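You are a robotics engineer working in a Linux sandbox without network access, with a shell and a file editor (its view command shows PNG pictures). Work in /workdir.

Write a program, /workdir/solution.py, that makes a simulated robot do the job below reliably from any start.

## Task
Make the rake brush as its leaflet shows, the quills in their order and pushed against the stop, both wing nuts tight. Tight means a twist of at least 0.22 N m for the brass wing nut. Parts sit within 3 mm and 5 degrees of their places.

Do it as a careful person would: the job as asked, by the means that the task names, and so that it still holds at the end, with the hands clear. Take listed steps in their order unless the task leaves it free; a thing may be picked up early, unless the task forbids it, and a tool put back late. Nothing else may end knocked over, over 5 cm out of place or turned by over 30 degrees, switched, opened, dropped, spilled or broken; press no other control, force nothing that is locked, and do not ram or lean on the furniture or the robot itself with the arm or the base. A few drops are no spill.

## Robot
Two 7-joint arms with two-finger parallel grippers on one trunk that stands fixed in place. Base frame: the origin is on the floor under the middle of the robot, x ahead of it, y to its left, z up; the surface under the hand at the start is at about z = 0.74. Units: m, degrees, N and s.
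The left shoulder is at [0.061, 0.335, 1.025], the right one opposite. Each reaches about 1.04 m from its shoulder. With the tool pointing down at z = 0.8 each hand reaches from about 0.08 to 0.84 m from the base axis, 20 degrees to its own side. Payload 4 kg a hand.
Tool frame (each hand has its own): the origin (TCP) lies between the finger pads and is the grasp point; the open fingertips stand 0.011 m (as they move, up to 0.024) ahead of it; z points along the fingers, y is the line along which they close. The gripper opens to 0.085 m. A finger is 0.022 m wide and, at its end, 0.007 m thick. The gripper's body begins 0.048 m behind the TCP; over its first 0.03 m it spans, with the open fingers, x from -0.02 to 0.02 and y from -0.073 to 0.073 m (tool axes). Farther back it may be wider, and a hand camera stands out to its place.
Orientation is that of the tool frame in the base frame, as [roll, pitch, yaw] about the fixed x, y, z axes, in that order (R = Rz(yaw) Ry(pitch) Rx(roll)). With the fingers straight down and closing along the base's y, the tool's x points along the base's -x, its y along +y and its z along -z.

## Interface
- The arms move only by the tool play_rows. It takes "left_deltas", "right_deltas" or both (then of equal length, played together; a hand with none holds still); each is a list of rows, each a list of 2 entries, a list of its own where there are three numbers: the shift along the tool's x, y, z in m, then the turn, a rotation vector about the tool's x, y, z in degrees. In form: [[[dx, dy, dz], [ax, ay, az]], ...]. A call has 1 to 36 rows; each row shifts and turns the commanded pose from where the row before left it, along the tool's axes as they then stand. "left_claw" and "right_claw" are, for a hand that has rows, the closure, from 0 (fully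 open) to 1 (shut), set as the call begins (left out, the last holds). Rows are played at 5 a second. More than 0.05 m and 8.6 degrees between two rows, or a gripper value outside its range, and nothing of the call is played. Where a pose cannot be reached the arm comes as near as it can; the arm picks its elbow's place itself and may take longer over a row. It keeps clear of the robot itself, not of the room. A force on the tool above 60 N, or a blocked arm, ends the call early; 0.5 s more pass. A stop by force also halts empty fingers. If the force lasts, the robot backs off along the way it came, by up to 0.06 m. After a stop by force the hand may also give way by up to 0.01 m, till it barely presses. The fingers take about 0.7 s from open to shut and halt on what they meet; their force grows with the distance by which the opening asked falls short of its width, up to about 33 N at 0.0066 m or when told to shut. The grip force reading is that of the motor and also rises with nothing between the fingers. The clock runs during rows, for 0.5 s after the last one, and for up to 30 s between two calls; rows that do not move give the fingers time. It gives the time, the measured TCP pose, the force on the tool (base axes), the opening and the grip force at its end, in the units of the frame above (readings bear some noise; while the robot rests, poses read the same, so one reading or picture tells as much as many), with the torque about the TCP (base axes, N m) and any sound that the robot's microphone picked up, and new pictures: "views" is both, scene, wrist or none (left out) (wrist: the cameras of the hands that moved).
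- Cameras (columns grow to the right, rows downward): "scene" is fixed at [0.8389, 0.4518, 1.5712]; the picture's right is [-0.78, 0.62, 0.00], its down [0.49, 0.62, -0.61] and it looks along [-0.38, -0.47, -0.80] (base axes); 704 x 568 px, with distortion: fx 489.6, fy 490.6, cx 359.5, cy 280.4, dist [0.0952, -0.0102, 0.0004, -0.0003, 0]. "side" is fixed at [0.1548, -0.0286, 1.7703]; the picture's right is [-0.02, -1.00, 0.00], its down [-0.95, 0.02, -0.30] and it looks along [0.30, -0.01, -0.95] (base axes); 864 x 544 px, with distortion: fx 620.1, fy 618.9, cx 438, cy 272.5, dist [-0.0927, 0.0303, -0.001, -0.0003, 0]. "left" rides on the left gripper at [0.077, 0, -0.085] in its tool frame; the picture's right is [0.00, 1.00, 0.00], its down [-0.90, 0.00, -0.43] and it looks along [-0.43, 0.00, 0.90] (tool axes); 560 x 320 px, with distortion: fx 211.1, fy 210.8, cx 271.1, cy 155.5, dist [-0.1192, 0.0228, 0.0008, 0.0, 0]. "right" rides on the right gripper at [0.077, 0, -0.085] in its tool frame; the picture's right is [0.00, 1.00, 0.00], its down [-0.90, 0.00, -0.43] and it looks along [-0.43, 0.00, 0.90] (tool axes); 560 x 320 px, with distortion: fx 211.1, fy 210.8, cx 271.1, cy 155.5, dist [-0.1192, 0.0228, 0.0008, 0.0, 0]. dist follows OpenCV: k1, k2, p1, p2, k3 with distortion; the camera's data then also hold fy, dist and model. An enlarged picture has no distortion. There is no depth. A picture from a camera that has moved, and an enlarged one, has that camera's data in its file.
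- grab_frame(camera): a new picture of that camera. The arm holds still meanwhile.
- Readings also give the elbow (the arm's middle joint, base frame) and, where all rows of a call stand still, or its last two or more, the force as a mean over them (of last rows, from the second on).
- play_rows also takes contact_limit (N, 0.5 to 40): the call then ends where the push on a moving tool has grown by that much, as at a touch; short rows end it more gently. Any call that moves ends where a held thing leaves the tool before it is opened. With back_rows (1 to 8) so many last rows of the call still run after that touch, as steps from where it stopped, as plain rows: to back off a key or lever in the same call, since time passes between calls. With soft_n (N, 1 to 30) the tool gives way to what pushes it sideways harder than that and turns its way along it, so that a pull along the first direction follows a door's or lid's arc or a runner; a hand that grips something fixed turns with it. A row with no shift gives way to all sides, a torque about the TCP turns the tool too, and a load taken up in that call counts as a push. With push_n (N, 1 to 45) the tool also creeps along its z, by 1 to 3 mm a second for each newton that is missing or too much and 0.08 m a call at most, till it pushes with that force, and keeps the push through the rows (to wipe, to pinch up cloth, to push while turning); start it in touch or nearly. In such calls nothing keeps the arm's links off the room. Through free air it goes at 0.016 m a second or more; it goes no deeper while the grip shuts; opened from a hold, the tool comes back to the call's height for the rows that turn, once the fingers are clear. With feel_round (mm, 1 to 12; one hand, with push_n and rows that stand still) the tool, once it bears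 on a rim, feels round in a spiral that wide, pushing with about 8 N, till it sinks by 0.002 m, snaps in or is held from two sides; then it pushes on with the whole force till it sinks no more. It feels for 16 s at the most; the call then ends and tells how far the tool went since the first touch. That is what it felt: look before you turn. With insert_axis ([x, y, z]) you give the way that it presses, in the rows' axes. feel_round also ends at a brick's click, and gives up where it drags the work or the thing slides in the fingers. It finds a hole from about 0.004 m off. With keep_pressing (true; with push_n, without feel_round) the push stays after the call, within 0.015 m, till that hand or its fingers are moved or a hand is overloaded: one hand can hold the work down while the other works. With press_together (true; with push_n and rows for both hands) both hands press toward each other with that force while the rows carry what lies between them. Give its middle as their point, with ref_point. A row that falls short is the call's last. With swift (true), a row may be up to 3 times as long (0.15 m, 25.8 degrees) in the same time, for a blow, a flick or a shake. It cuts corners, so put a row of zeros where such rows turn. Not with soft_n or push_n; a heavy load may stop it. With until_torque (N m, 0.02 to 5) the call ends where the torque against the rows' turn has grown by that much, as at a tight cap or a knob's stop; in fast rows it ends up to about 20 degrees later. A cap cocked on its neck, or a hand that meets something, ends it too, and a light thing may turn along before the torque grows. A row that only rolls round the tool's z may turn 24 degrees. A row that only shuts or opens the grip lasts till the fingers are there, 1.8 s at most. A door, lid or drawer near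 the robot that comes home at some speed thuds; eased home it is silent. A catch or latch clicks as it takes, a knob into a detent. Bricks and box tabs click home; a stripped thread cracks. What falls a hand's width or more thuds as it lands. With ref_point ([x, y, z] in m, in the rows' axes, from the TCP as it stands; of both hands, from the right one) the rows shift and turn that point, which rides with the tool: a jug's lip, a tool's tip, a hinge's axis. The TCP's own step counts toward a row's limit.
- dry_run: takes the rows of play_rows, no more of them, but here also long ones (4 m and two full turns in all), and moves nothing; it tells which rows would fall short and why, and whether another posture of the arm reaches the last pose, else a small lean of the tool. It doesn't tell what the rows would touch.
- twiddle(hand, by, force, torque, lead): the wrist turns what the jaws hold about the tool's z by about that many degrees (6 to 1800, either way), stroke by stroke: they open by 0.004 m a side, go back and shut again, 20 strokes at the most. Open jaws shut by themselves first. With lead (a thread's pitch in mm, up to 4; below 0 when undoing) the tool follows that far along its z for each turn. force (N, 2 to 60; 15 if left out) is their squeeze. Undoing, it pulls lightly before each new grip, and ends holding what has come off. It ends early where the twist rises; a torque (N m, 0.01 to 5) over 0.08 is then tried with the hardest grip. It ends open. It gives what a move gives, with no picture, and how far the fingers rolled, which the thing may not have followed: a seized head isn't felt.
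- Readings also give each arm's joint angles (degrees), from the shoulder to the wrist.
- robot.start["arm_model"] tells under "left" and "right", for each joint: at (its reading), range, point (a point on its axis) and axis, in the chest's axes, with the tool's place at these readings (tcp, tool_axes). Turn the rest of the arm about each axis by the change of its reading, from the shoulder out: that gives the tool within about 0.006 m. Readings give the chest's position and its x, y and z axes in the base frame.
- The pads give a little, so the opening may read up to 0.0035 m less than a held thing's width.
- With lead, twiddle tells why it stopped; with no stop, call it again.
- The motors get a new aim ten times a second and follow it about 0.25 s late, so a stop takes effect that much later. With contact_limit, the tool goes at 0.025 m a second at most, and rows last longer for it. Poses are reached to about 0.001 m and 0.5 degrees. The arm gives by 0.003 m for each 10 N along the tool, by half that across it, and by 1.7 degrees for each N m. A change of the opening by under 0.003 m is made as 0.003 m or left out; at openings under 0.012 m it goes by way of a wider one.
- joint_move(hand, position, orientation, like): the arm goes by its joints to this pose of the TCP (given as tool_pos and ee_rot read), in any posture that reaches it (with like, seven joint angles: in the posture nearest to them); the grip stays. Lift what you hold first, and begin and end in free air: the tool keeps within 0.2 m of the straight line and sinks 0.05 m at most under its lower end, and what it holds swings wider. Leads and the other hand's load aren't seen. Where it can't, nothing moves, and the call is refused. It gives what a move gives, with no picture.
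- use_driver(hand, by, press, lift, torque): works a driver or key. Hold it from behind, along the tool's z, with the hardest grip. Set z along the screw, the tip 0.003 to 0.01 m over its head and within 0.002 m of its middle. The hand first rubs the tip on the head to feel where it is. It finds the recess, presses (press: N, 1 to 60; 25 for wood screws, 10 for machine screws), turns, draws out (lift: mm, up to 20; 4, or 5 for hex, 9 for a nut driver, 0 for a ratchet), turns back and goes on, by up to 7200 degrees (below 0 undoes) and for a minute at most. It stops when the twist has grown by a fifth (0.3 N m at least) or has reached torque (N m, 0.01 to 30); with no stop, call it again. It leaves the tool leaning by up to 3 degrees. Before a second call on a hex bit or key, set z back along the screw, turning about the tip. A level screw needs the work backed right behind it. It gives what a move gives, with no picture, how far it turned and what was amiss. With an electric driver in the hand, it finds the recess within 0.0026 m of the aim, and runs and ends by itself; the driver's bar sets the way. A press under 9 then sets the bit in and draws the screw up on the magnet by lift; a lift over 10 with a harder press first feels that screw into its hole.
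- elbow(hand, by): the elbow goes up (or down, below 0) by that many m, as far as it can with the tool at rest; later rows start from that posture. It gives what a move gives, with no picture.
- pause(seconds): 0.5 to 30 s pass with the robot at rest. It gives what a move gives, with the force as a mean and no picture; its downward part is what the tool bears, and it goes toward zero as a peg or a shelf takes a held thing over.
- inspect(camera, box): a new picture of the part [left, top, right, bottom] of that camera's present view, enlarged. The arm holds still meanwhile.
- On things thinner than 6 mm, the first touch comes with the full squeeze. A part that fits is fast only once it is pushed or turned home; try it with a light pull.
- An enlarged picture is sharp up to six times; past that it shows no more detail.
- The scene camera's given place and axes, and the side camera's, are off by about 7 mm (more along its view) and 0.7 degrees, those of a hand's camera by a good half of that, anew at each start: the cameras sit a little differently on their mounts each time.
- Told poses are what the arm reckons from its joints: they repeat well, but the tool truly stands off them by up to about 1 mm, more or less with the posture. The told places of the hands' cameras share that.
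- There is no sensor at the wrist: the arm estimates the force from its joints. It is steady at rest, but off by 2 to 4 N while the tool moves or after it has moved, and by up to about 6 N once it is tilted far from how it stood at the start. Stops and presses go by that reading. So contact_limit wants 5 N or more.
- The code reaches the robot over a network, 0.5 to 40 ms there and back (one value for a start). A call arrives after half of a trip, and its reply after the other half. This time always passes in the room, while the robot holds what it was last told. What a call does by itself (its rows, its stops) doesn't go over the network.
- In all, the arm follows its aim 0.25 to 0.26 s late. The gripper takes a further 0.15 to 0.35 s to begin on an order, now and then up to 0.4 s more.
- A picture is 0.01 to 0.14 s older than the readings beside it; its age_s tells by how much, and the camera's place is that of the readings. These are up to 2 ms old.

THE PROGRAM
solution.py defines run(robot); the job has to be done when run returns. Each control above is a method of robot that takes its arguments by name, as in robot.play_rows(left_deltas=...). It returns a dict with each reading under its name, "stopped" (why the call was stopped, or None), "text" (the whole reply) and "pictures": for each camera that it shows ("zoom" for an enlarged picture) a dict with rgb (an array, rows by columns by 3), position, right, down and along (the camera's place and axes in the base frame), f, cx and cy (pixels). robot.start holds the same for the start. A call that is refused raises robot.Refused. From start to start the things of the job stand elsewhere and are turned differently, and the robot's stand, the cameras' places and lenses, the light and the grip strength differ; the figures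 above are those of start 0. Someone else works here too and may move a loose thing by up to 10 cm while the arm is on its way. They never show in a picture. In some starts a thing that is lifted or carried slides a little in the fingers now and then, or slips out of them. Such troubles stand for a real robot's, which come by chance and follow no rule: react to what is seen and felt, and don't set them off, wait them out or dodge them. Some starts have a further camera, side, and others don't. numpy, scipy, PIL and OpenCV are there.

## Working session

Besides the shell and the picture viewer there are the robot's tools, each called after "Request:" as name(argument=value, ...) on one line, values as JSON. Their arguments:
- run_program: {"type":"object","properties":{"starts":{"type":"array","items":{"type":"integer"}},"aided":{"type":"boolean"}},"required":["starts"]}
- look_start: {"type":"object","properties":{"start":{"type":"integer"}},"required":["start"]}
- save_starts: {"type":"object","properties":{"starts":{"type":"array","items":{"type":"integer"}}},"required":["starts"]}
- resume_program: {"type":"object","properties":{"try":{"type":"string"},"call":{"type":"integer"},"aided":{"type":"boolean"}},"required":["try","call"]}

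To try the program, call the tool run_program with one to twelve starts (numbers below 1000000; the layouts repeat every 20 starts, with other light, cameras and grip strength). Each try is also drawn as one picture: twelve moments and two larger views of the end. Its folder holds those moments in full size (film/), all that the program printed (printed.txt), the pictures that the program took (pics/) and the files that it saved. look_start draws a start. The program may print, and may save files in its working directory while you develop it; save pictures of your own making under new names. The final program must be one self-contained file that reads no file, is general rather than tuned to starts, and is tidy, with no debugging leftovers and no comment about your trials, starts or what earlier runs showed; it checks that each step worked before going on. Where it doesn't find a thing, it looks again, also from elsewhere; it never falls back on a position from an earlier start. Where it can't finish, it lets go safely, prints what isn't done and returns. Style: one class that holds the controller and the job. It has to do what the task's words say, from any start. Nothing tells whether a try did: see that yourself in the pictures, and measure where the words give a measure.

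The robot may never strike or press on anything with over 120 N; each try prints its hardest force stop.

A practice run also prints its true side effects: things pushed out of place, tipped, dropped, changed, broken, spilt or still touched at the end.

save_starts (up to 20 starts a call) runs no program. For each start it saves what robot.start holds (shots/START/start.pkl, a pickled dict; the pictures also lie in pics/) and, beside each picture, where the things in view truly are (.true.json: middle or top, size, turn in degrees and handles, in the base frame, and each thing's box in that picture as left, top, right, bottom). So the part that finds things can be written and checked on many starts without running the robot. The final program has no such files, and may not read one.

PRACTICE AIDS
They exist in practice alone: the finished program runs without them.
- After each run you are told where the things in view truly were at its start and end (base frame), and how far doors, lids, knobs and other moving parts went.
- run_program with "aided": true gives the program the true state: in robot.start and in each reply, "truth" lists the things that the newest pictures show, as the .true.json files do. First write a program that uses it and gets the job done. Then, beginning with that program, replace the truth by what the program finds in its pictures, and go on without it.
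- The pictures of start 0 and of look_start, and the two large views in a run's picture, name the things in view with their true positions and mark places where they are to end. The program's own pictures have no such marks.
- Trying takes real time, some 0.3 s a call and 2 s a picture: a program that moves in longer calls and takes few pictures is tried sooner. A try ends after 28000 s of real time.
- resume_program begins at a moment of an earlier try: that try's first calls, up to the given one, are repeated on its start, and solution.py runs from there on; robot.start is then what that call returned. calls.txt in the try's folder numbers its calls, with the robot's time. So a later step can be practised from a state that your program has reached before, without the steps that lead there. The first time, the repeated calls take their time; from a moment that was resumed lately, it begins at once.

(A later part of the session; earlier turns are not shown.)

```bash
cd /workdir && cat src/b_job.py | tail -n +421; cat dev/debug.py; cat build.sh last.sh pics.sh
```

```text
        self.hop(hand, raised(grasp, 35 * MM), opening=30 * MM)
        self.take(hand, laid.thing, grasp @ laid.grip, grasp, 22 * MM, 34 * MM)
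        del self.seated[layer]
        self.loads[hand].origin = laid.origin
        self.get_bearings()

    def stand_nut(self, hand, pose, view):
        """Takes a lying nut by its wing tips and tips it over onto its base, on a free spot beside the handle."""
        def grasp_of(pose):
            return pinch(carry(pose, (13 * MM, 0, 0)) - 2.7 * MM * UP, yaw_of(pose) + 180, 34 * MM, -15)

        pose = self.approach(hand, LYING_NUT, pose, view, grasp_of, 46 * MM, 0.1)
        pose[2, 3] = TABLE + 7 * MM
        self.take(hand, LYING_NUT, pose, grasp_of(pose), 34 * MM, 46 * MM)
        room = free_room(self.plan)
        yaw = yaw_of(self.paddle) + 90 + 90 * SIDE[hand]
        spots = carry(self.paddle, grid((-60 * SIDE[hand], -240 * SIDE[hand]), (-95, -240)))
        cramped = np.array([0.33 - np.linalg.norm(arm_vector(hand, hand_pose(spot, yaw, 55))) for spot in spots])
        costs = (np.linalg.norm(spots - pose[:3, 3], axis=1) + 30 * (0.05 - room_at(room, spots[None])[0]).clip(0)
                 + 10 * cramped.clip(0))
        spot = spots[costs.argmin()]
        goal = hand_pose((0, 0, 0), yaw, 55)
        nut = goal @ self.loads[hand].grip
        goal[:3, 3] = spot - nut[:3, 3] + (1 * MM + nut[2, 3] - placed(LYING_NUT, nut)[0][:, 2].min()) * UP
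        self.hop(hand, hand_pose(spot + 0.08 * UP, yaw), step=0.03)
        self.move(hand, raised(goal, 30 * MM), step=0.03)
        self.move(hand, goal, step=0.005, contact_limit=12)
        self.release(hand)
        draw_plan(self.plan, [self.look_down(hand, spot, 0.19, yaw, 0.3)])
        return frame(spot)

    def take_nut(self, hand):
        """Takes a nut upright by its wing tips, standing it up first if it lies."""
        def grasp_of(pose):
            return pinch(carry(pose, (0, 0, 7 * MM)), easy_yaw(hand, yaw_of(pose)), 34 * MM)

        near = self.paddle @ frame((STUDS[hand] * MM, -0.15, 0))
        shape, pose, view = self.find(hand, [NUT, LYING_NUT], near, lambda pose: 180)
        if shape is LYING_NUT:
            near = self.stand_nut(hand, pose, view)
            shape, pose, view = self.find(hand, [NUT, LYING_NUT], near, lambda pose: easy_yaw(hand, yaw_of(pose)))
        if shape is LYING_NUT:
            raise RuntimeError("the wing nut has not stayed upright")
        pose = self.approach(hand, NUT, pose, view, grasp_of, 46 * MM, 0.1)
        pose[2, 3] = TABLE
        self.take(hand, NUT_OVER_BAR, pose, grasp_of(pose), 34 * MM, 46 * MM)

    def start_nut(self, hand):
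        """Sets a nut on the stud on the hand's side and gives it its first turn."""
        def level():
            return ((self.tool(hand) @ load.grip)[2, 3] - TABLE) / MM

        self.take_nut(hand)
        load = self.loads[hand]
        place = min((frame((STUDS[hand] * MM, 0, STUD_TOP * MM), yaw) for yaw in (90, 270)),
                    key=lambda place: abs(wrap(yaw_of(self.paddle @ place @ np.linalg.inv(load.grip)) - 180)))
        # A touch on the bar tells how deep the nut sits in the fingers.
        on_bar = self.paddle @ frame((-0.45 * STUDS[hand] * MM, 0, (BAR_TOP - STUD_TOP) * MM)) @ place @ np.linalg.inv(load.grip)
        self.hop(hand, raised(on_bar, 10 * MM), step=0.03)
        self.touch_down(hand, raised(on_bar, -6 * MM))
        if abs(level() - BAR_TOP) > 4:
            raise RuntimeError("the wing nut has shifted in the hand")
        load.grip[2, 3] += (level() - BAR_TOP) * MM
        goal = self.paddle @ place @ np.linalg.inv(load.grip)
        self.move(hand, raised(on_bar, 18 * MM), raised(goal, 10 * MM), step=0.01)
        for height in (4, 2):
            goal = self.line_up(hand, place, (4, 4, 0, 0, 0, 6), carry(goal, (0, 0, 0.035)), 0.22)
            self.move(hand, raised(goal, height * MM), step=0.005, contact_limit=10)
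        self.touch_down(hand, raised(goal, -6 * MM))
        if level() > STUD_TOP - 1:
            self.play(hand, [STILL] * 5, push_n=8, feel_round=3)
        if level() > STUD_TOP - 1 or not self.holds(hand):
            raise RuntimeError("the wing nut has not gone onto its stud")
        load.origin = None
        self.roll(hand, 140, 12, push_n=6)
        self.release(hand)
        if self.look_at_stud(hand) is None:
            raise RuntimeError("the wing nut has not stayed on its stud")

    def hold_down(self, hand):
        """Presses on the bar with shut fingers, leaning away from the other hand, so that the brush cannot turn."""
        edge = carry(self.paddle, (0.55 * STUDS[hand] * MM, 0, BAR_TOP * MM))
        press = pinch(edge, yaw_of(self.paddle) + 90 + 90 * SIDE[hand], 0, 35) @ frame((11 * MM, 0, 0))
        self.hop(hand, press @ frame(-40 * MM * UP), opening=0)
        self.move(hand, press @ frame(-3 * MM * UP), step=0.01, contact_limit=20, slack=8 * MM)
        self.loads[hand] = SimpleNamespace(opening=0, origin=None)
        self.play(hand, [STILL] * 5, push_n=14, insert_axis=(-UP @ press[:3, :3]).tolist(), keep_pressing=True)
        if self.readings[hand + "_force"][2] < 7 or abs(self.tool(hand)[2, 3] - press[2, 3]) > 5 * MM:
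            raise RuntimeError("the fingers do not bear on the bar")

    def stroke(self, hand, end, pace):
        """Grips the nut by its hub and turns it till the hand's yaw is end. Returns whether it came tight."""
        self.set_opening(hand, 0)
        if not 10 * MM < self.opening(hand) < 22 * MM:
            raise RuntimeError("the wing nut is not well between the fingers")
        for _ in range(8):
            rest = wrap(yaw_of(self.aim[hand]) - end - 90) + 90
            if rest < 3:
                return False
            if self.roll(hand, rest, pace, until_torque=0.6):
                for _ in range(4):
                    self.roll(hand, 3, 1.5)
                    if self.readings[hand + "_ft_torque"][2] > TIGHT_READING:
                        return True
        raise RuntimeError("the wrist does not get round")

    def screw_down(self, hand, down_to):
        """Turns a nut in half turns, slowly near the bar, till its base is at a level (mm) or it is tight."""
        self.hold_down(OTHER[hand])
        nut = self.look_at_stud(hand)
        if nut is None:
            raise RuntimeError("the wing nut is not on its stud")
        end = 90 - 15 * SIDE[hand]
        turn = (yaw_of(nut) + 90 - end) % 180
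        grasp = pinch(carry(nut, 5 * MM * UP), end + turn, 14 * MM)
        self.move(hand, raised(grasp, 30 * MM))
        self.move(hand, grasp, step=0.01, contact_limit=10)
        self.loads[hand] = SimpleNamespace(opening=46 * MM, origin=None)
        level = self.nut_levels[hand]
        while True:
            level -= PITCH * turn / 360
            tight = self.stroke(hand, end, 23 if level > BAR_TOP - 0.7 else 5)
            if tight or level < down_to:
                break
            self.play(hand, [[[0, 0, PITCH * turn / 360 * MM], [0, 0, 0]]], opening=46 * MM)
            self.roll(hand, -180, 23)
            turn = 180
        self.release(hand)
        self.release(OTHER[hand])
        if self.look_at_stud(hand) is None or self.nut_levels[hand] > max(down_to, BAR_TOP - 1) + 1:
            raise RuntimeError("the wing nut has not gone down")
        if tight:
            self.tight.add(hand)
        elif down_to < BAR_TOP:
            raise RuntimeError("the wing nut has not come tight")

    # The job

    def open_steps(self):
        """What is still to do, in order: each step in words, its method and that method's arguments."""
        missing = [layer for layer in range(len(LAYERS)) if layer not in self.seated]
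        steps = [(f"taking the {LAYERS[layer][0].name} off again", self.take_off, layer)
                 for layer in sorted(self.seated, reverse=True) if missing and layer >= max(len(ORDER), missing[0])]
        steps += [(f"laying the {LAYERS[layer][0].name}", self.lay_quill if layer < len(ORDER) else self.lay_strip, layer)
                  for layer in missing]
        if self.nut_levels:
            steps = []
        steps += [(f"starting the {hand} wing nut", self.start_nut, hand) for hand in SIDE if hand not in self.nut_levels]
        if self.nut_levels.get("right", STUD_TOP) > BAR_TOP + 2:
            steps.append(("running the right wing nut down", self.screw_down, "right", BAR_TOP + 1))
        return steps + [(f"tightening the {hand} wing nut", self.screw_down, hand, BAR_TOP - 3.5)
                        for hand in SIDE if hand not in self.tight]

    def run(self):
        upset = True
        for _ in range(60):
            try:
                if upset:
                    self.get_bearings()
                    upset = False
                if not self.open_steps():
                    self.take_stock("right")
                    break
                _, step, *arguments = self.open_steps()[0]
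                step(*arguments)
                self.retries = 0
            except (RuntimeError, self.robot.Refused) as trouble:
                print(f"Setback: {trouble}")
                upset = True
                self.retries += 1
                if self.retries > 7:
                    break
        self.finish()

    def finish(self):
        """Lets go of everything, parks the arms and says what is not done."""
        for action in (self.put_back, self.put_back, self.go_home):
            for hand in list(self.loads if action == self.put_back else SIDE):
                try:
                    action(hand)
                except (RuntimeError, self.robot.Refused) as trouble:
                    print(f"While clearing the {hand} hand: {trouble}")
        undone = [f"laying the {thing.name}" for layer, (thing, _) in enumerate(LAYERS) if layer not in self.seated]
        undone += [f"tightening the {hand} wing nut" for hand in SIDE if hand not in self.tight]
        print("Not done: " + "; ".join(undone) if undone else "The rake brush is made.")


def run(robot):
    RakeBrushMaker(robot).run()


# ---- development only
import pickle, time as _time, traceback
np.set_printoptions(suppress=True, linewidth=200, precision=4)
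_D = SimpleNamespace(n=0, calls=0, log=[], me=None, fits=[])
def _log(*a):
    with open('log.txt', 'a') as f: print('[%d]' % _D.calls, *a, file=f)
def _f(a, k=1): return ' '.join('%.*f' % (k, x) for x in a)
def _mm(g): return _f(np.array(g) * (1e3, 1e3, 1e3, 1, 1, 1))
def _overlay(v, thing, pose, name):
    im = np.ascontiguousarray(v.rgb[..., ::-1]).copy()
    for u in project(v, carry(pose, outline(v, thing, pose)[0])) + .5:
        if 0 <= u[0] < im.shape[1] - 1 and 0 <= u[1] < im.shape[0] - 1: im[int(u[1]), int(u[0])] = (255, 0, 255)
    cv2.imwrite(name, im, [cv2.IMWRITE_JPEG_QUALITY, 92])
_fit = fit
def fit(views, thing, guess, *a, **k):
    pose, share = _fit(views, thing, guess, *a, **k)
    _D.n += 1
    _log('fit%03d' % _D.n, thing.name, 'views', [v.n for v in views], 'share %.2f' % share, 'd', _mm(gap(guess, pose)), 'at', _f((pose[:3, 3] - TABLE * UP) * 1e3), 'yaw %.1f lean %.1f' % (yaw_of(pose), lean_of(pose)))
    _D.fits.append(([v.n for v in views], thing.name, guess, a, k, pose, share))
    return pose, share
_fit_mount = fit_mount
def fit_mount(views, paddle):
    e, p, s = _fit_mount(views, paddle)
    _log('mount', views[0].hand, _mm(gap(np.eye(4), e)), 'share %.2f' % s, 'paddle', _f(p[:2, 3] * 1e3), '%.1f' % yaw_of(p))
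    return e, p, s
class _Robot:
    def __init__(s, r): s.r = r; s.start = r.start; s.Refused = r.Refused; s.truth = None
    def __getattr__(s, k):
        def call(**kw):
            _D.calls += 1
            try: r = getattr(s.r, k)(**kw)
            except s.r.Refused as e:
                _log('REFUSED', k, e); raise
            s.truth = r.get('truth') or s.truth
            if r.get('stopped'): _log('STOP', k, r['stopped'])
            if k != 'inspect':
                with open('text.txt', 'a') as f: print('[%d]' % _D.calls, k, {a: (b if 'deltas' not in a else len(b)) for a, b in kw.items()}, '\n', r.get('text'), file=f)
            return r
        return call
def _wrap(name):
    g = getattr(RakeBrushMaker, name)
    def w(self, *a, **k):
        if name in _STEPS:
            _log('==', name, *[getattr(x, 'name', x) for x in a if isinstance(x, (str, int)) or hasattr(x, 'name')])
            pickle.dump({q: v for q, v in self.__dict__.items() if q not in ('robot', 'readings')}, open('state%d.pkl' % _D.calls, 'wb'))
        r = g(self, *a, **k)
        if name == 'look':
            r.n = _D.calls; r.truth = self.robot.truth
            d = dict(r.__dict__); d.pop('tint'); d['hue'] = self.table_hue[a[0]]
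            pickle.dump(d, open('view%d.pkl' % _D.calls, 'wb'))
        if name == 'move':
            m = gap(a[-1], self.tool(a[0]))
            if k.get('contact_limit') or np.abs(m[:3]).max() > 0.002: _log('move', a[0], 'miss', _mm(m), 'F', _f(self.readings[a[0] + '_force']), 'j', _f(self.readings[a[0] + '_joint angles'], 0))
        if name == 'roll' and a[1] > 0: _rep(self, 'roll %.0f' % a[1], a[0])
        if name == 'touch_down': _log('touch', a[0], 'miss', _mm(gap(a[1], self.tool(a[0]))), 'F', _f(self.readings[a[0] + '_force']))
        if name == 'look_at_stud': _log('levels', self.nut_levels)
        if name == 'hold_down': _rep(self, 'hold', a[0])
        if name == 'set_opening': _log('opening', a[0], '%.1f -> %.1f' % (a[1] * 1e3, self.opening(a[0]) * 1e3))
        return r
    setattr(RakeBrushMaker, name, w)
_STEPS = ['get_bearings', 'make_room', 'lay_quill', 'lay_strip', 'take_off', 'stand_nut', 'start_nut', 'screw_down', 'finish']
for _n in _STEPS + ['look', 'move', 'set_opening', 'roll', 'hold_down', 'touch_down', 'look_at_stud']: _wrap(_n)
_print = print
def print(*a, **k):
    _print(*a, **k)
    if 'file' not in k: _log('PRINT', *a)
def _restore(robot, path):
    me = RakeBrushMaker.__new__(RakeBrushMaker)
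    me.__dict__.update(pickle.load(open(path, 'rb'))); me.robot = _Robot(robot); me.readings = robot.start
    named = {t.name: t for t in [CORK, BAR, NUT, *QUILLS.values()]}
    for load in me.seated.values(): load.thing = named[load.thing.name]
    return me
def run(robot):
    try:
        _main(robot)
    except Exception:
        print(traceback.format_exc()[-900:])
    finally:
        pickle.dump(_D.fits, open('fits.pkl', 'wb'))
def _main(robot):
    RakeBrushMaker(_Robot(robot)).run()
def _rep(me,tag,hand='left'):
    r=me.readings
    t=me.tool(hand)
    txt=[l[:40] for l in r['text'].split('\n') if not l.startswith(('left','right','chest','clock','stopped'))]
    _log(tag,'t',r['clock'],'z %.1f'%((t[2,3]-TABLE)*1e3),'yaw %.1f'%yaw_of(t),'F',_f(r[hand+'_force']),'Tz %.2f'%r[hand+'_ft_torque'][2],'open %.1f'%(r[hand+'_opening']*1e3),'j7',r[hand+'_joint angles'][6],'oF',_f(r[OTHER[hand]+'_force']),*txt)
#!/bin/bash
# build.sh [extra files...] -> solution.py
cd /workdir; cat src/a_head.py src/b_job.py "$@" > solution.py; python -c "import ast;ast.parse(open('solution.py').read())" && wc -l solution.py
#!/bin/bash
cd /workdir; d=$(ls -d runs/* | tail -1); echo $d $(date +%T); cat $d/log.txt | cut -c1-${1:-190}
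#!/bin/bash
# pics.sh [run] [cols] [scale] [first] [last]: montage of the views
cd /workdir; python - "$@" <<'P'
import sys
a=sys.argv[1:]
exec(open('/workdir/dev/env.py').read())
run=a[0] if a and a[0]!='-' else sorted(os.listdir('runs'))[-1]
lo=int(a[3]) if len(a)>3 else 0; hi=int(a[4]) if len(a)>4 else 99999
ns=[n for n in sorted(int(re.search(r'view(\d+)',f).group(1)) for f in glob.glob(f'/workdir/runs/{run}/view*.pkl')) if lo<=n<=hi]
for n in ns: cv2.imwrite(f'v/n{n}.png',np.ascontiguousarray(load(f'runs/{run}/view{n}.pkl')['rgb'][...,::-1]))
os.system(f'python mont.py v/m.png {a[1] if len(a)>1 else 2} {a[2] if len(a)>2 else 1} '+' '.join(f'v/n{n}.png' for n in ns))
P
```

```bash
cd /workdir && nproc && free -g && df -h . | tail -1 && ./build.sh dev/debug.py && python -m pyflakes solution.py 2>&1 | head
```

```text
2
               total        used        free      shared  buff/cache   available
Mem:               3           0           3           0           0           3
Swap:              0           0           0
/dev/vda        252G  2.4G   79G   3% /
1143 solution.py
python3.13: No module named pyflakes
```

Request:
run_program(starts=[0,2,3,11])

```text
start 0: the program ran to its end; ended at 761 s after 388 calls; force stops 0; side effects: none; picture: runs/023_start0/film.png
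truly, at the start (base frame, m): rake brush paddle middle [0.496, -0.022, 0.764], turned -100.0 degrees; pine needle quill middle [0.471, -0.282, 0.752], turned -2.0 degrees; flax quill middle [0.622, -0.287, 0.752], turned -2.0 degrees; iris leaf quill middle [0.395, -0.28, 0.752], turned -2.0 degrees; coconut fibre quill middle [0.584, -0.286, 0.752], turned -2.0 degrees; iris leaf quill middle [0.508, -0.284, 0.752], turned -2.0 degrees; flax quill middle [0.434, -0.281, 0.752], turned 178.0 degrees; pine needle quill middle [0.548, -0.285, 0.752], turned 178.0 degrees; cork strip middle [0.481, 0.167, 0.755], turned 5.0 degrees; red clamp bar middle [0.612, 0.309, 0.746], turned -177.0 degrees; brass wing nut middle [0.345, 0.052, 0.747], turned 160.0 degrees; brass wing nut middle [0.34, -0.024, 0.747], turned 81.0 degrees; quill rest middle [0.51, -0.257, 0.745], turned -92.0 degrees; bar rest middle [0.479, 0.194, 0.746], turned -85.0 degrees; purple paint pan middle [0.557, -0.498, 0.748], turned -90.0 degrees; black paint pan middle [0.619, -0.498, 0.748], turned -90.0 degrees
truly, at the end (base frame, m): rake brush paddle middle [0.492, -0.018, 0.764], turned -102.0 degrees; pine needle quill middle [0.572, -0.114, 0.756], turned -101.0 degrees; flax quill middle [0.597, 0.013, 0.756], turned -102.0 degrees; iris leaf quill middle [0.581, -0.062, 0.756], turned -102.0 degrees; coconut fibre quill middle [0.586, -0.038, 0.756], turned -101.0 degrees; iris leaf quill middle [0.592, -0.012, 0.756], turned -102.0 degrees; flax quill middle [0.576, -0.088, 0.756], turned -101.0 degrees; pine needle quill middle [0.602, 0.039, 0.756], turned -102.0 degrees; cork strip middle [0.554, -0.031, 0.765], turned -102.0 degrees; red clamp bar middle [0.554, -0.031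, 0.774], turned 78.0 degrees; brass wing nut middle [0.575, 0.067, 0.788], turned -77.0 degrees; brass wing nut middle [0.535, -0.129, 0.789], turned 81.0 degrees; purple paint pan middle [0.557, -0.498, 0.748], turned -90.0 degrees; brown paint pan middle [0.557, -0.558, 0.748], turned -90.0 degrees; red paint pan middle [0.557, -0.618, 0.748], turned -90.0 degrees; black paint pan middle [0.619, -0.498, 0.748], turned -90.0 degrees
The rake brush is made.

start 2: the program ran to its end; ended at 760 s after 387 calls; force stops 0; side effects: none; picture: runs/023_start2/film.png
truly, at the start (base frame, m): rake brush paddle middle [0.496, 0.012, 0.764], turned -81.0 degrees; pine needle quill middle [0.456, -0.24, 0.752], turned -10.0 degrees; flax quill middle [0.606, -0.266, 0.752], turned -10.0 degrees; iris leaf quill middle [0.381, -0.227, 0.752], turned -10.0 degrees; coconut fibre quill middle [0.568, -0.26, 0.752], turned -10.0 degrees; iris leaf quill middle [0.493, -0.246, 0.752], turned -10.0 degrees; flax quill middle [0.42, -0.234, 0.752], turned 170.0 degrees; pine needle quill middle [0.532, -0.253, 0.752], turned 170.0 degrees; cork strip middle [0.449, 0.214, 0.755], turned 0.0 degrees; red clamp bar middle [0.455, 0.379, 0.746], turned 12.0 degrees; brass wing nut middle [0.345, 0.114, 0.747], turned -26.0 degrees; brass wing nut middle [0.546, -0.124, 0.749], turned -106.0 degrees; bar rest middle [0.449, 0.242, 0.746], turned -90.0 degrees; rake brush leaflet middle [0.757, 0.057, 0.873], turned -92.0 degrees; quill rest middle [0.499, -0.22, 0.745], turned -100.0 degrees; purple paint pan middle [0.557, -0.448, 0.748], turned -90.0 degrees
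truly, at the end (base frame, m): rake brush paddle middle [0.457, 0.036, 0.764], turned -93.0 degrees; pine needle quill middle [0.558, 0.108, 0.756], turned 86.0 degrees; flax quill middle [0.55, -0.021, 0.756], turned 87.0 degrees; iris leaf quill middle [0.552, 0.005, 0.756], turned 87.0 degrees; coconut fibre quill middle [0.553, 0.031, 0.756], turned 87.0 degrees; iris leaf quill middle [0.554, 0.056, 0.756], turned 87.0 degrees; flax quill middle [0.556, 0.082, 0.756], turned 87.0 degrees; pine needle quill middle [0.549, -0.047, 0.756], turned 87.0 degrees; cork strip middle [0.52, 0.032, 0.765], turned -93.0 degrees; red clamp bar middle [0.52, 0.033, 0.774], turned -93.0 degrees; brass wing nut middle [0.527, 0.133, 0.788], turned -62.0 degrees; brass wing nut middle [0.515, -0.067, 0.789], turned -93.0 degrees; brown paint pan middle [0.557, -0.508, 0.748], turned -90.0 degrees; purple paint pan middle [0.557, -0.448, 0.748], turned -90.0 degrees; red paint pan middle [0.557, -0.568, 0.748], turned -90.0 degrees; yellow paint pan middle [0.619, -0.508, 0.748], turned -90.0 degrees
The rake brush is made.

start 3: the program ran to its end; ended at 859 s after 381 calls; force stops 0; side effects: none; picture: runs/023_start3/film.png
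truly, at the start (base frame, m): rake brush paddle middle [0.439, -0.121, 0.764], turned -91.0 degrees; pine needle quill middle [0.386, -0.38, 0.752], turned -3.0 degrees; flax quill middle [0.538, -0.389, 0.752], turned -3.0 degrees; iris leaf quill middle [0.31, -0.375, 0.752], turned -3.0 degrees; coconut fibre quill middle [0.5, -0.387, 0.752], turned -3.0 degrees; iris leaf quill middle [0.424, -0.382, 0.752], turned -3.0 degrees; flax quill middle [0.35, -0.378, 0.752], turned 177.0 degrees; pine needle quill middle [0.463, -0.385, 0.752], turned 177.0 degrees; cork strip middle [0.459, 0.069, 0.755], turned -9.0 degrees; red clamp bar middle [0.52, 0.164, 0.746], turned 17.0 degrees; brass wing nut middle [0.291, -0.055, 0.747], turned -72.0 degrees; brass wing nut middle [0.294, -0.201, 0.747], turned -40.0 degrees; bar rest middle [0.463, 0.097, 0.746], turned -99.0 degrees; purple paint pan middle [0.507, -0.598, 0.748], turned -90.0 degrees; black paint pan middle [0.569, -0.598, 0.748], turned -90.0 degrees; brown paint pan middle [0.507, -0.658, 0.748], turned -90.0 degrees
truly, at the end (base frame, m): rake brush paddle middle [0.431, -0.119, 0.764], turned -91.0 degrees; pine needle quill middle [0.526, -0.2, 0.756], turned 89.0 degrees; flax quill middle [0.529, -0.069, 0.756], turned 89.0 degrees; iris leaf quill middle [0.527, -0.148, 0.756], turned 89.0 degrees; coconut fibre quill middle [0.527, -0.122, 0.756], turned -91.0 degrees; iris leaf quill middle [0.528, -0.095, 0.756], turned 89.0 degrees; flax quill middle [0.526, -0.173, 0.756], turned -91.0 degrees; pine needle quill middle [0.529, -0.044, 0.756], turned -92.0 degrees; cork strip middle [0.495, -0.121, 0.765], turned -92.0 degrees; red clamp bar middle [0.495, -0.12, 0.774], turned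 -91.0 degrees; brass wing nut middle [0.498, -0.021, 0.794], turned -53.0 degrees; brass wing nut middle [0.294, -0.201, 0.747], turned -40.0 degrees; red t-shirt middle [0.489, 0.571, 0.756], its own corners (two of the hem, then the upper outer ends) [[0.417, 0.522, 0.742], [0.593, 0.454, 0.752], [0.573, 0.558, 0.749], [0.511, 0.681, 0.741]], the middle of its top edge [0.574, 0.529, 0.746], 36% lying open; quill rest middle [0.424, -0.355, 0.745], turned -93.0 degrees; purple paint pan middle [0.507, -0.598, 0.748], turned -90.0 degrees; black paint pan middle [0.569, -0.598, 0.748], turned -90.0 degrees
Setback: stopped in row 17 (right hand): the held thing left the tool; the commanded pose is now the measured one
Setback: the right hand fell short of its aim
Setback: the right hand fell short of its aim
Setback: the right hand fell short of its aim
Setback: the right hand fell short of its aim
Setback: the right hand fell short of its aim
Setback: the right hand fell short of its aim
Setback: the right hand fell short of its aim
Setback: the right hand fell short of its aim
Not done: tightening the left wing nut; tightening the right wing nut

start 11: the program ran to its end; ended at 1056 s after 499 calls; force stops 0; side effects: none; picture: runs/023_start11/film.png
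truly, at the start (base frame, m): rake brush paddle middle [0.579, -0.099, 0.764], turned 93.0 degrees; pine needle quill middle [0.51, -0.348, 0.752], turned 2.0 degrees; flax quill middle [0.662, -0.344, 0.752], turned 2.0 degrees; iris leaf quill middle [0.434, -0.351, 0.752], turned 2.0 degrees; coconut fibre quill middle [0.624, -0.345, 0.752], turned 2.0 degrees; iris leaf quill middle [0.548, -0.347, 0.752], turned 2.0 degrees; flax quill middle [0.474, -0.349, 0.752], turned -178.0 degrees; pine needle quill middle [0.588, -0.346, 0.752], turned -178.0 degrees; cork strip middle [0.453, 0.101, 0.755], turned 11.0 degrees; red clamp bar middle [0.542, 0.244, 0.746], turned 139.0 degrees; brass wing nut middle [0.346, -0.086, 0.749], turned -60.0 degrees; brass wing nut middle [0.409, -0.169, 0.747], turned -90.0 degrees; purple paint pan middle [0.557, -0.548, 0.748], turned -90.0 degrees; quill rest middle [0.548, -0.321, 0.745], turned -88.0 degrees; black paint pan middle [0.619, -0.548, 0.748], turned -90.0 degrees; brown paint pan middle [0.557, -0.608, 0.748], turned -90.0 degrees
truly, at the end (base frame, m): rake brush paddle middle [0.457, -0.074, 0.764], turned -111.0 degrees; pine needle quill middle [0.575, -0.037, 0.756], turned 69.0 degrees; flax quill middle [0.528, -0.157, 0.756], turned 69.0 degrees; iris leaf quill middle [0.537, -0.133, 0.756], turned 69.0 degrees; coconut fibre quill middle [0.546, -0.11, 0.756], turned -111.0 degrees; iris leaf quill middle [0.556, -0.086, 0.756], turned -111.0 degrees; flax quill middle [0.565, -0.061, 0.756], turned -111.0 degrees; pine needle quill middle [0.518, -0.181, 0.756], turned -111.0 degrees; cork strip middle [0.516, -0.098, 0.765], turned -111.0 degrees; red clamp bar middle [0.516, -0.097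, 0.774], turned 69.0 degrees; brass wing nut middle [0.553, -0.004, 0.788], turned 100.0 degrees; brass wing nut middle [0.48, -0.191, 0.789], turned -110.0 degrees; purple paint pan middle [0.557, -0.548, 0.748], turned -90.0 degrees; red t-shirt middle [0.539, 0.621, 0.756], its own corners (two of the hem, then the upper outer ends) [[0.467, 0.572, 0.742], [0.643, 0.505, 0.752], [0.623, 0.608, 0.749], [0.561, 0.731, 0.741]], the middle of its top edge [0.624, 0.579, 0.746], 36% lying open; brown paint pan middle [0.557, -0.608, 0.748], turned -90.0 degrees; black paint pan middle [0.619, -0.548, 0.748], turned -90.0 degrees
Setback: the wing nut is not well between the fingers
Setback: the wing nut is not well between the fingers
Setback: the wing nut is not well between the fingers
Setback: the wing nut is not well between the fingers
The rake brush is made.
```

```bash
cd /workdir && cat runs/023_start3/log.txt | cut -c1-190 | tail -70
```

```text
[333] == get_bearings
[344] fit265 paddle views [342] share 1.00 d 1.9 3.0 -0.6 0.0 0.0 0.6 at 496.9 -122.0 -0.6 yaw -91.4 lean 0.0
[344] fit266 paddle views [342] share 0.48 d 7.9 5.4 1.8 0.0 0.0 -2.8 at 250.5 -537.9 1.8 yaw -178.8 lean 0.0
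[344] fit267 paddle views [342] share 0.31 d -4.8 10.5 1.6 0.0 0.0 2.0 at 223.3 -330.4 1.6 yaw 90.0 lean 0.0
[344] fit268 paddle views [342] share 1.00 d -0.1 2.7 -0.7 0.0 0.0 0.1 at 497.0 -122.0 -0.7 yaw -91.4 lean 0.0
[346] fit269 paddle views [346] share 0.98 d -0.3 -1.8 0.0 0.0 0.0 0.1 at 495.1 -121.7 0.0 yaw -91.3 lean 0.0
[346] fit270 red clamp bar views [346] share 1.00 d -0.8 -0.1 -0.1 -0.0 -0.4 -0.0 at 495.1 -121.0 27.9 yaw -91.3 lean 0.4
[346] fit271 pine quill views [346] share 0.89 d 0.5 -0.9 0.0 0.0 0.0 -0.1 at 462.5 -199.9 16.0 yaw -1.4 lean 0.0
[346] fit272 flax quill views [346] share 0.89 d 0.1 -0.6 0.0 0.0 0.0 0.3 at 462.8 -173.6 16.0 yaw -1.0 lean 0.0
[346] fit273 iris quill views [346] share 0.87 d 0.4 -0.2 0.0 0.0 0.0 -0.1 at 463.7 -147.2 16.0 yaw -1.4 lean 0.0
[346] fit274 coconut quill views [346] share 0.86 d -0.0 -0.1 0.0 0.0 0.0 -0.1 at 463.8 -121.1 16.0 yaw -1.4 lean 0.0
[346] fit275 iris quill views [346] share 0.89 d -0.1 0.5 0.0 0.0 0.0 0.1 at 464.3 -94.5 16.0 yaw -1.2 lean 0.0
[346] fit276 flax quill views [346] share 0.89 d 0.2 0.5 0.0 0.0 0.0 0.2 at 465.3 -68.6 16.0 yaw -1.2 lean 0.0
[346] fit277 pine quill views [346] share 0.89 d 0.2 0.6 0.0 0.0 0.0 -0.4 at 465.8 -42.5 16.0 yaw -1.7 lean 0.0
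[349] move left miss -2.3 0.9 -0.8 0.1 -0.2 0.4 F 1.3 0.6 0.0 j 31 46 -14 78 12 57 -46
[350] fit278 paddle views [350] share 0.99 d -1.1 1.4 0.0 0.0 0.0 0.0 at 496.5 -120.6 0.0 yaw -91.3 lean 0.0
[350] fit279 wing nut views [350] share 0.38 d 0.0 -0.0 3.0 0.0 0.0 4.8 at 498.8 -20.7 45.5 yaw -86.5 lean 0.0
[350] fit280 wing nut views [350] share 0.35 d 0.0 -0.0 2.6 0.0 0.0 -11.5 at 498.8 -20.7 45.1 yaw -72.8 lean 0.0
[350] fit281 wing nut views [350] share 0.39 d -0.0 0.0 2.4 0.0 0.0 17.2 at 498.8 -20.6 44.9 yaw -14.1 lean 0.0
[350] fit282 wing nut views [350] share 0.98 d -0.0 0.0 2.6 0.0 0.0 37.3 at 498.8 -20.6 45.1 yaw 36.0 lean 0.0
[350] fit283 wing nut views [350] share 1.00 d 0.0 0.0 2.7 0.0 0.0 7.6 at 498.8 -20.6 45.2 yaw 36.3 lean 0.0
[350] fit284 wing nut views [350] share 1.00 d 0.0 0.0 2.7 0.0 0.0 -22.3 at 498.8 -20.6 45.2 yaw 36.5 lean 0.0
[350] levels {'left': np.float64(45.19020165445331)}
[354] fit285 paddle views [354] share 0.97 d 1.5 -2.2 0.0 0.0 0.0 -0.2 at 494.4 -122.0 0.0 yaw -91.5 lean 0.0
[354] fit286 wing nut views [354] share 0.00 d 0.0 -0.0 0.0 0.0 0.0 0.0 at 491.7 -222.0 42.5 yaw -91.5 lean 0.0
[354] fit287 wing nut views [354] share 0.02 d -0.0 -0.0 2.1 0.0 0.0 0.1 at 491.7 -222.0 44.6 yaw -61.4 lean 0.0
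[354] fit288 wing nut views [354] share 0.02 d -0.0 -0.0 1.5 0.0 0.0 0.6 at 491.7 -222.0 44.0 yaw -30.9 lean 0.0
[354] fit289 wing nut views [354] share 0.08 d -0.0 -0.0 3.0 0.0 0.0 20.2 at 491.7 -222.1 45.5 yaw 18.7 lean 0.0
[354] fit290 wing nut views [354] share 0.11 d -0.0 0.0 1.5 0.0 0.0 -0.6 at 491.7 -222.0 44.0 yaw 27.9 lean 0.0
[354] fit291 wing nut views [354] share 0.09 d 0.0 0.0 -0.4 0.0 0.0 -18.5 at 491.7 -222.0 42.1 yaw 39.9 lean 0.0
[354] levels {'left': np.float64(45.19020165445331)}
[354] == start_nut right
[356] fit292 wing nut views [356] share 0.20 d 0.6 -2.7 0.0 0.0 0.0 7.4 at 296.2 -199.7 0.0 yaw 47.4 lean 0.0
[356] fit293 wing nut views [356] share 0.96 d 1.3 0.5 0.0 -1.2 0.0 0.1 at 299.6 -195.3 7.0 yaw -129.9 lean -0.0
[356] == stand_nut right
[357] PRINT Setback: the right hand fell short of its aim
[357] == get_bearings
[368] fit294 paddle views [366] share 1.00 d 1.7 2.7 -0.5 0.0 0.0 0.6 at 496.7 -121.8 -0.5 yaw -91.4 lean 0.0
[368] fit295 paddle views [366] share 0.53 d 2.9 10.2 2.7 0.0 0.0 0.3 at 249.1 -536.2 2.7 yaw -179.7 lean 0.0
[368] fit296 paddle views [366] share 0.35 d -3.5 9.0 1.1 0.0 0.0 2.0 at 222.8 -365.2 1.1 yaw 90.0 lean 0.0
[368] fit297 paddle views [366] share 1.00 d -0.3 2.4 -0.5 0.0 0.0 0.1 at 496.8 -121.8 -0.5 yaw -91.4 lean 0.0
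[370] fit298 paddle views [370] share 0.98 d -0.2 -1.6 0.0 0.0 0.0 0.1 at 495.1 -121.6 0.0 yaw -91.3 lean 0.0
[370] fit299 red clamp bar views [370] share 0.99 d -0.6 -0.1 -0.2 0.0 -0.3 -0.0 at 495.0 -121.0 27.8 yaw -91.3 lean 0.3
[370] fit300 pine quill views [370] share 0.88 d 0.4 -0.9 0.0 0.0 0.0 -0.1 at 462.3 -199.8 16.0 yaw -1.5 lean 0.0
[370] fit301 flax quill views [370] share 0.86 d -0.1 -0.6 0.0 0.0 0.0 0.4 at 462.5 -173.5 16.0 yaw -0.9 lean 0.0
[370] fit302 iris quill views [370] share 0.94 d 0.3 -0.4 0.0 0.0 0.0 0.2 at 463.5 -147.3 16.0 yaw -1.1 lean 0.0
[370] fit303 coconut quill views [370] share 0.86 d -0.2 -0.2 0.0 0.0 0.0 0.0 at 463.6 -121.1 16.0 yaw -1.3 lean 0.0
[370] fit304 iris quill views [370] share 0.86 d 0.1 0.6 0.0 0.0 0.0 0.1 at 464.5 -94.3 16.0 yaw -1.2 lean 0.0
[370] fit305 flax quill views [370] share 0.92 d 0.2 0.3 0.0 0.0 0.0 0.3 at 465.2 -68.6 16.0 yaw -1.1 lean 0.0
[370] fit306 pine quill views [370] share 0.91 d 0.5 0.4 0.0 0.0 0.0 -0.3 at 466.1 -42.5 16.0 yaw -1.6 lean 0.0
[374] fit307 paddle views [374] share 1.00 d -1.0 1.8 0.0 0.0 0.0 -0.0 at 496.9 -120.7 0.0 yaw -91.4 lean 0.0
[374] fit308 wing nut views [374] share 0.43 d -0.0 -0.0 3.2 0.0 0.0 3.6 at 499.3 -20.7 45.7 yaw -87.8 lean 0.0
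[374] fit309 wing nut views [374] share 0.30 d -0.0 -0.0 2.7 0.0 0.0 -3.3 at 499.3 -20.7 45.2 yaw -64.6 lean 0.0
[374] fit310 wing nut views [374] share 0.35 d -0.0 -0.0 2.6 0.0 0.0 8.4 at 499.3 -20.7 45.1 yaw -22.9 lean 0.0
[374] fit311 wing nut views [374] share 0.98 d -0.0 0.0 2.9 0.0 0.0 37.5 at 499.3 -20.7 45.4 yaw 36.1 lean 0.0
[374] fit312 wing nut views [374] share 0.98 d 0.0 0.1 2.9 0.0 0.0 7.7 at 499.3 -20.7 45.4 yaw 36.3 lean 0.0
[374] fit313 wing nut views [374] share 0.98 d 0.1 0.1 2.9 0.0 0.0 -22.0 at 499.3 -20.6 45.4 yaw 36.6 lean 0.0
[374] levels {'left': np.float64(45.37447034155761)}
[378] fit314 paddle views [378] share 0.93 d 1.4 -2.4 0.0 0.0 0.0 -0.2 at 494.5 -122.0 0.0 yaw -91.6 lean 0.0
[378] fit315 wing nut views [378] share 0.00 d -0.0 -0.0 0.8 0.0 0.0 0.3 at 491.8 -221.9 43.3 yaw -91.2 lean 0.0
[378] fit316 wing nut views [378] share 0.02 d -0.0 -0.0 2.1 0.0 0.0 -0.5 at 491.8 -221.9 44.6 yaw -62.1 lean 0.0
[378] fit317 wing nut views [378] share 0.02 d -0.0 -0.0 1.4 0.0 0.0 -0.7 at 491.8 -221.9 43.9 yaw -32.2 lean 0.0
[378] fit318 wing nut views [378] share 0.09 d -0.0 -0.0 3.3 0.0 0.0 20.8 at 491.7 -222.0 45.8 yaw 19.3 lean 0.0
[378] fit319 wing nut views [378] share 0.09 d -0.0 0.0 2.1 0.0 0.0 -0.9 at 491.8 -221.9 44.6 yaw 27.6 lean 0.0
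[378] fit320 wing nut views [378] share 0.07 d 0.0 0.0 -0.3 0.0 0.0 -18.9 at 491.8 -221.9 42.2 yaw 39.6 lean 0.0
[378] levels {'left': np.float64(45.37447034155761)}
[378] == start_nut right
[379] PRINT Setback: the right hand fell short of its aim
[379] == finish
[381] PRINT Not done: tightening the left wing nut; tightening the right wing nut
```

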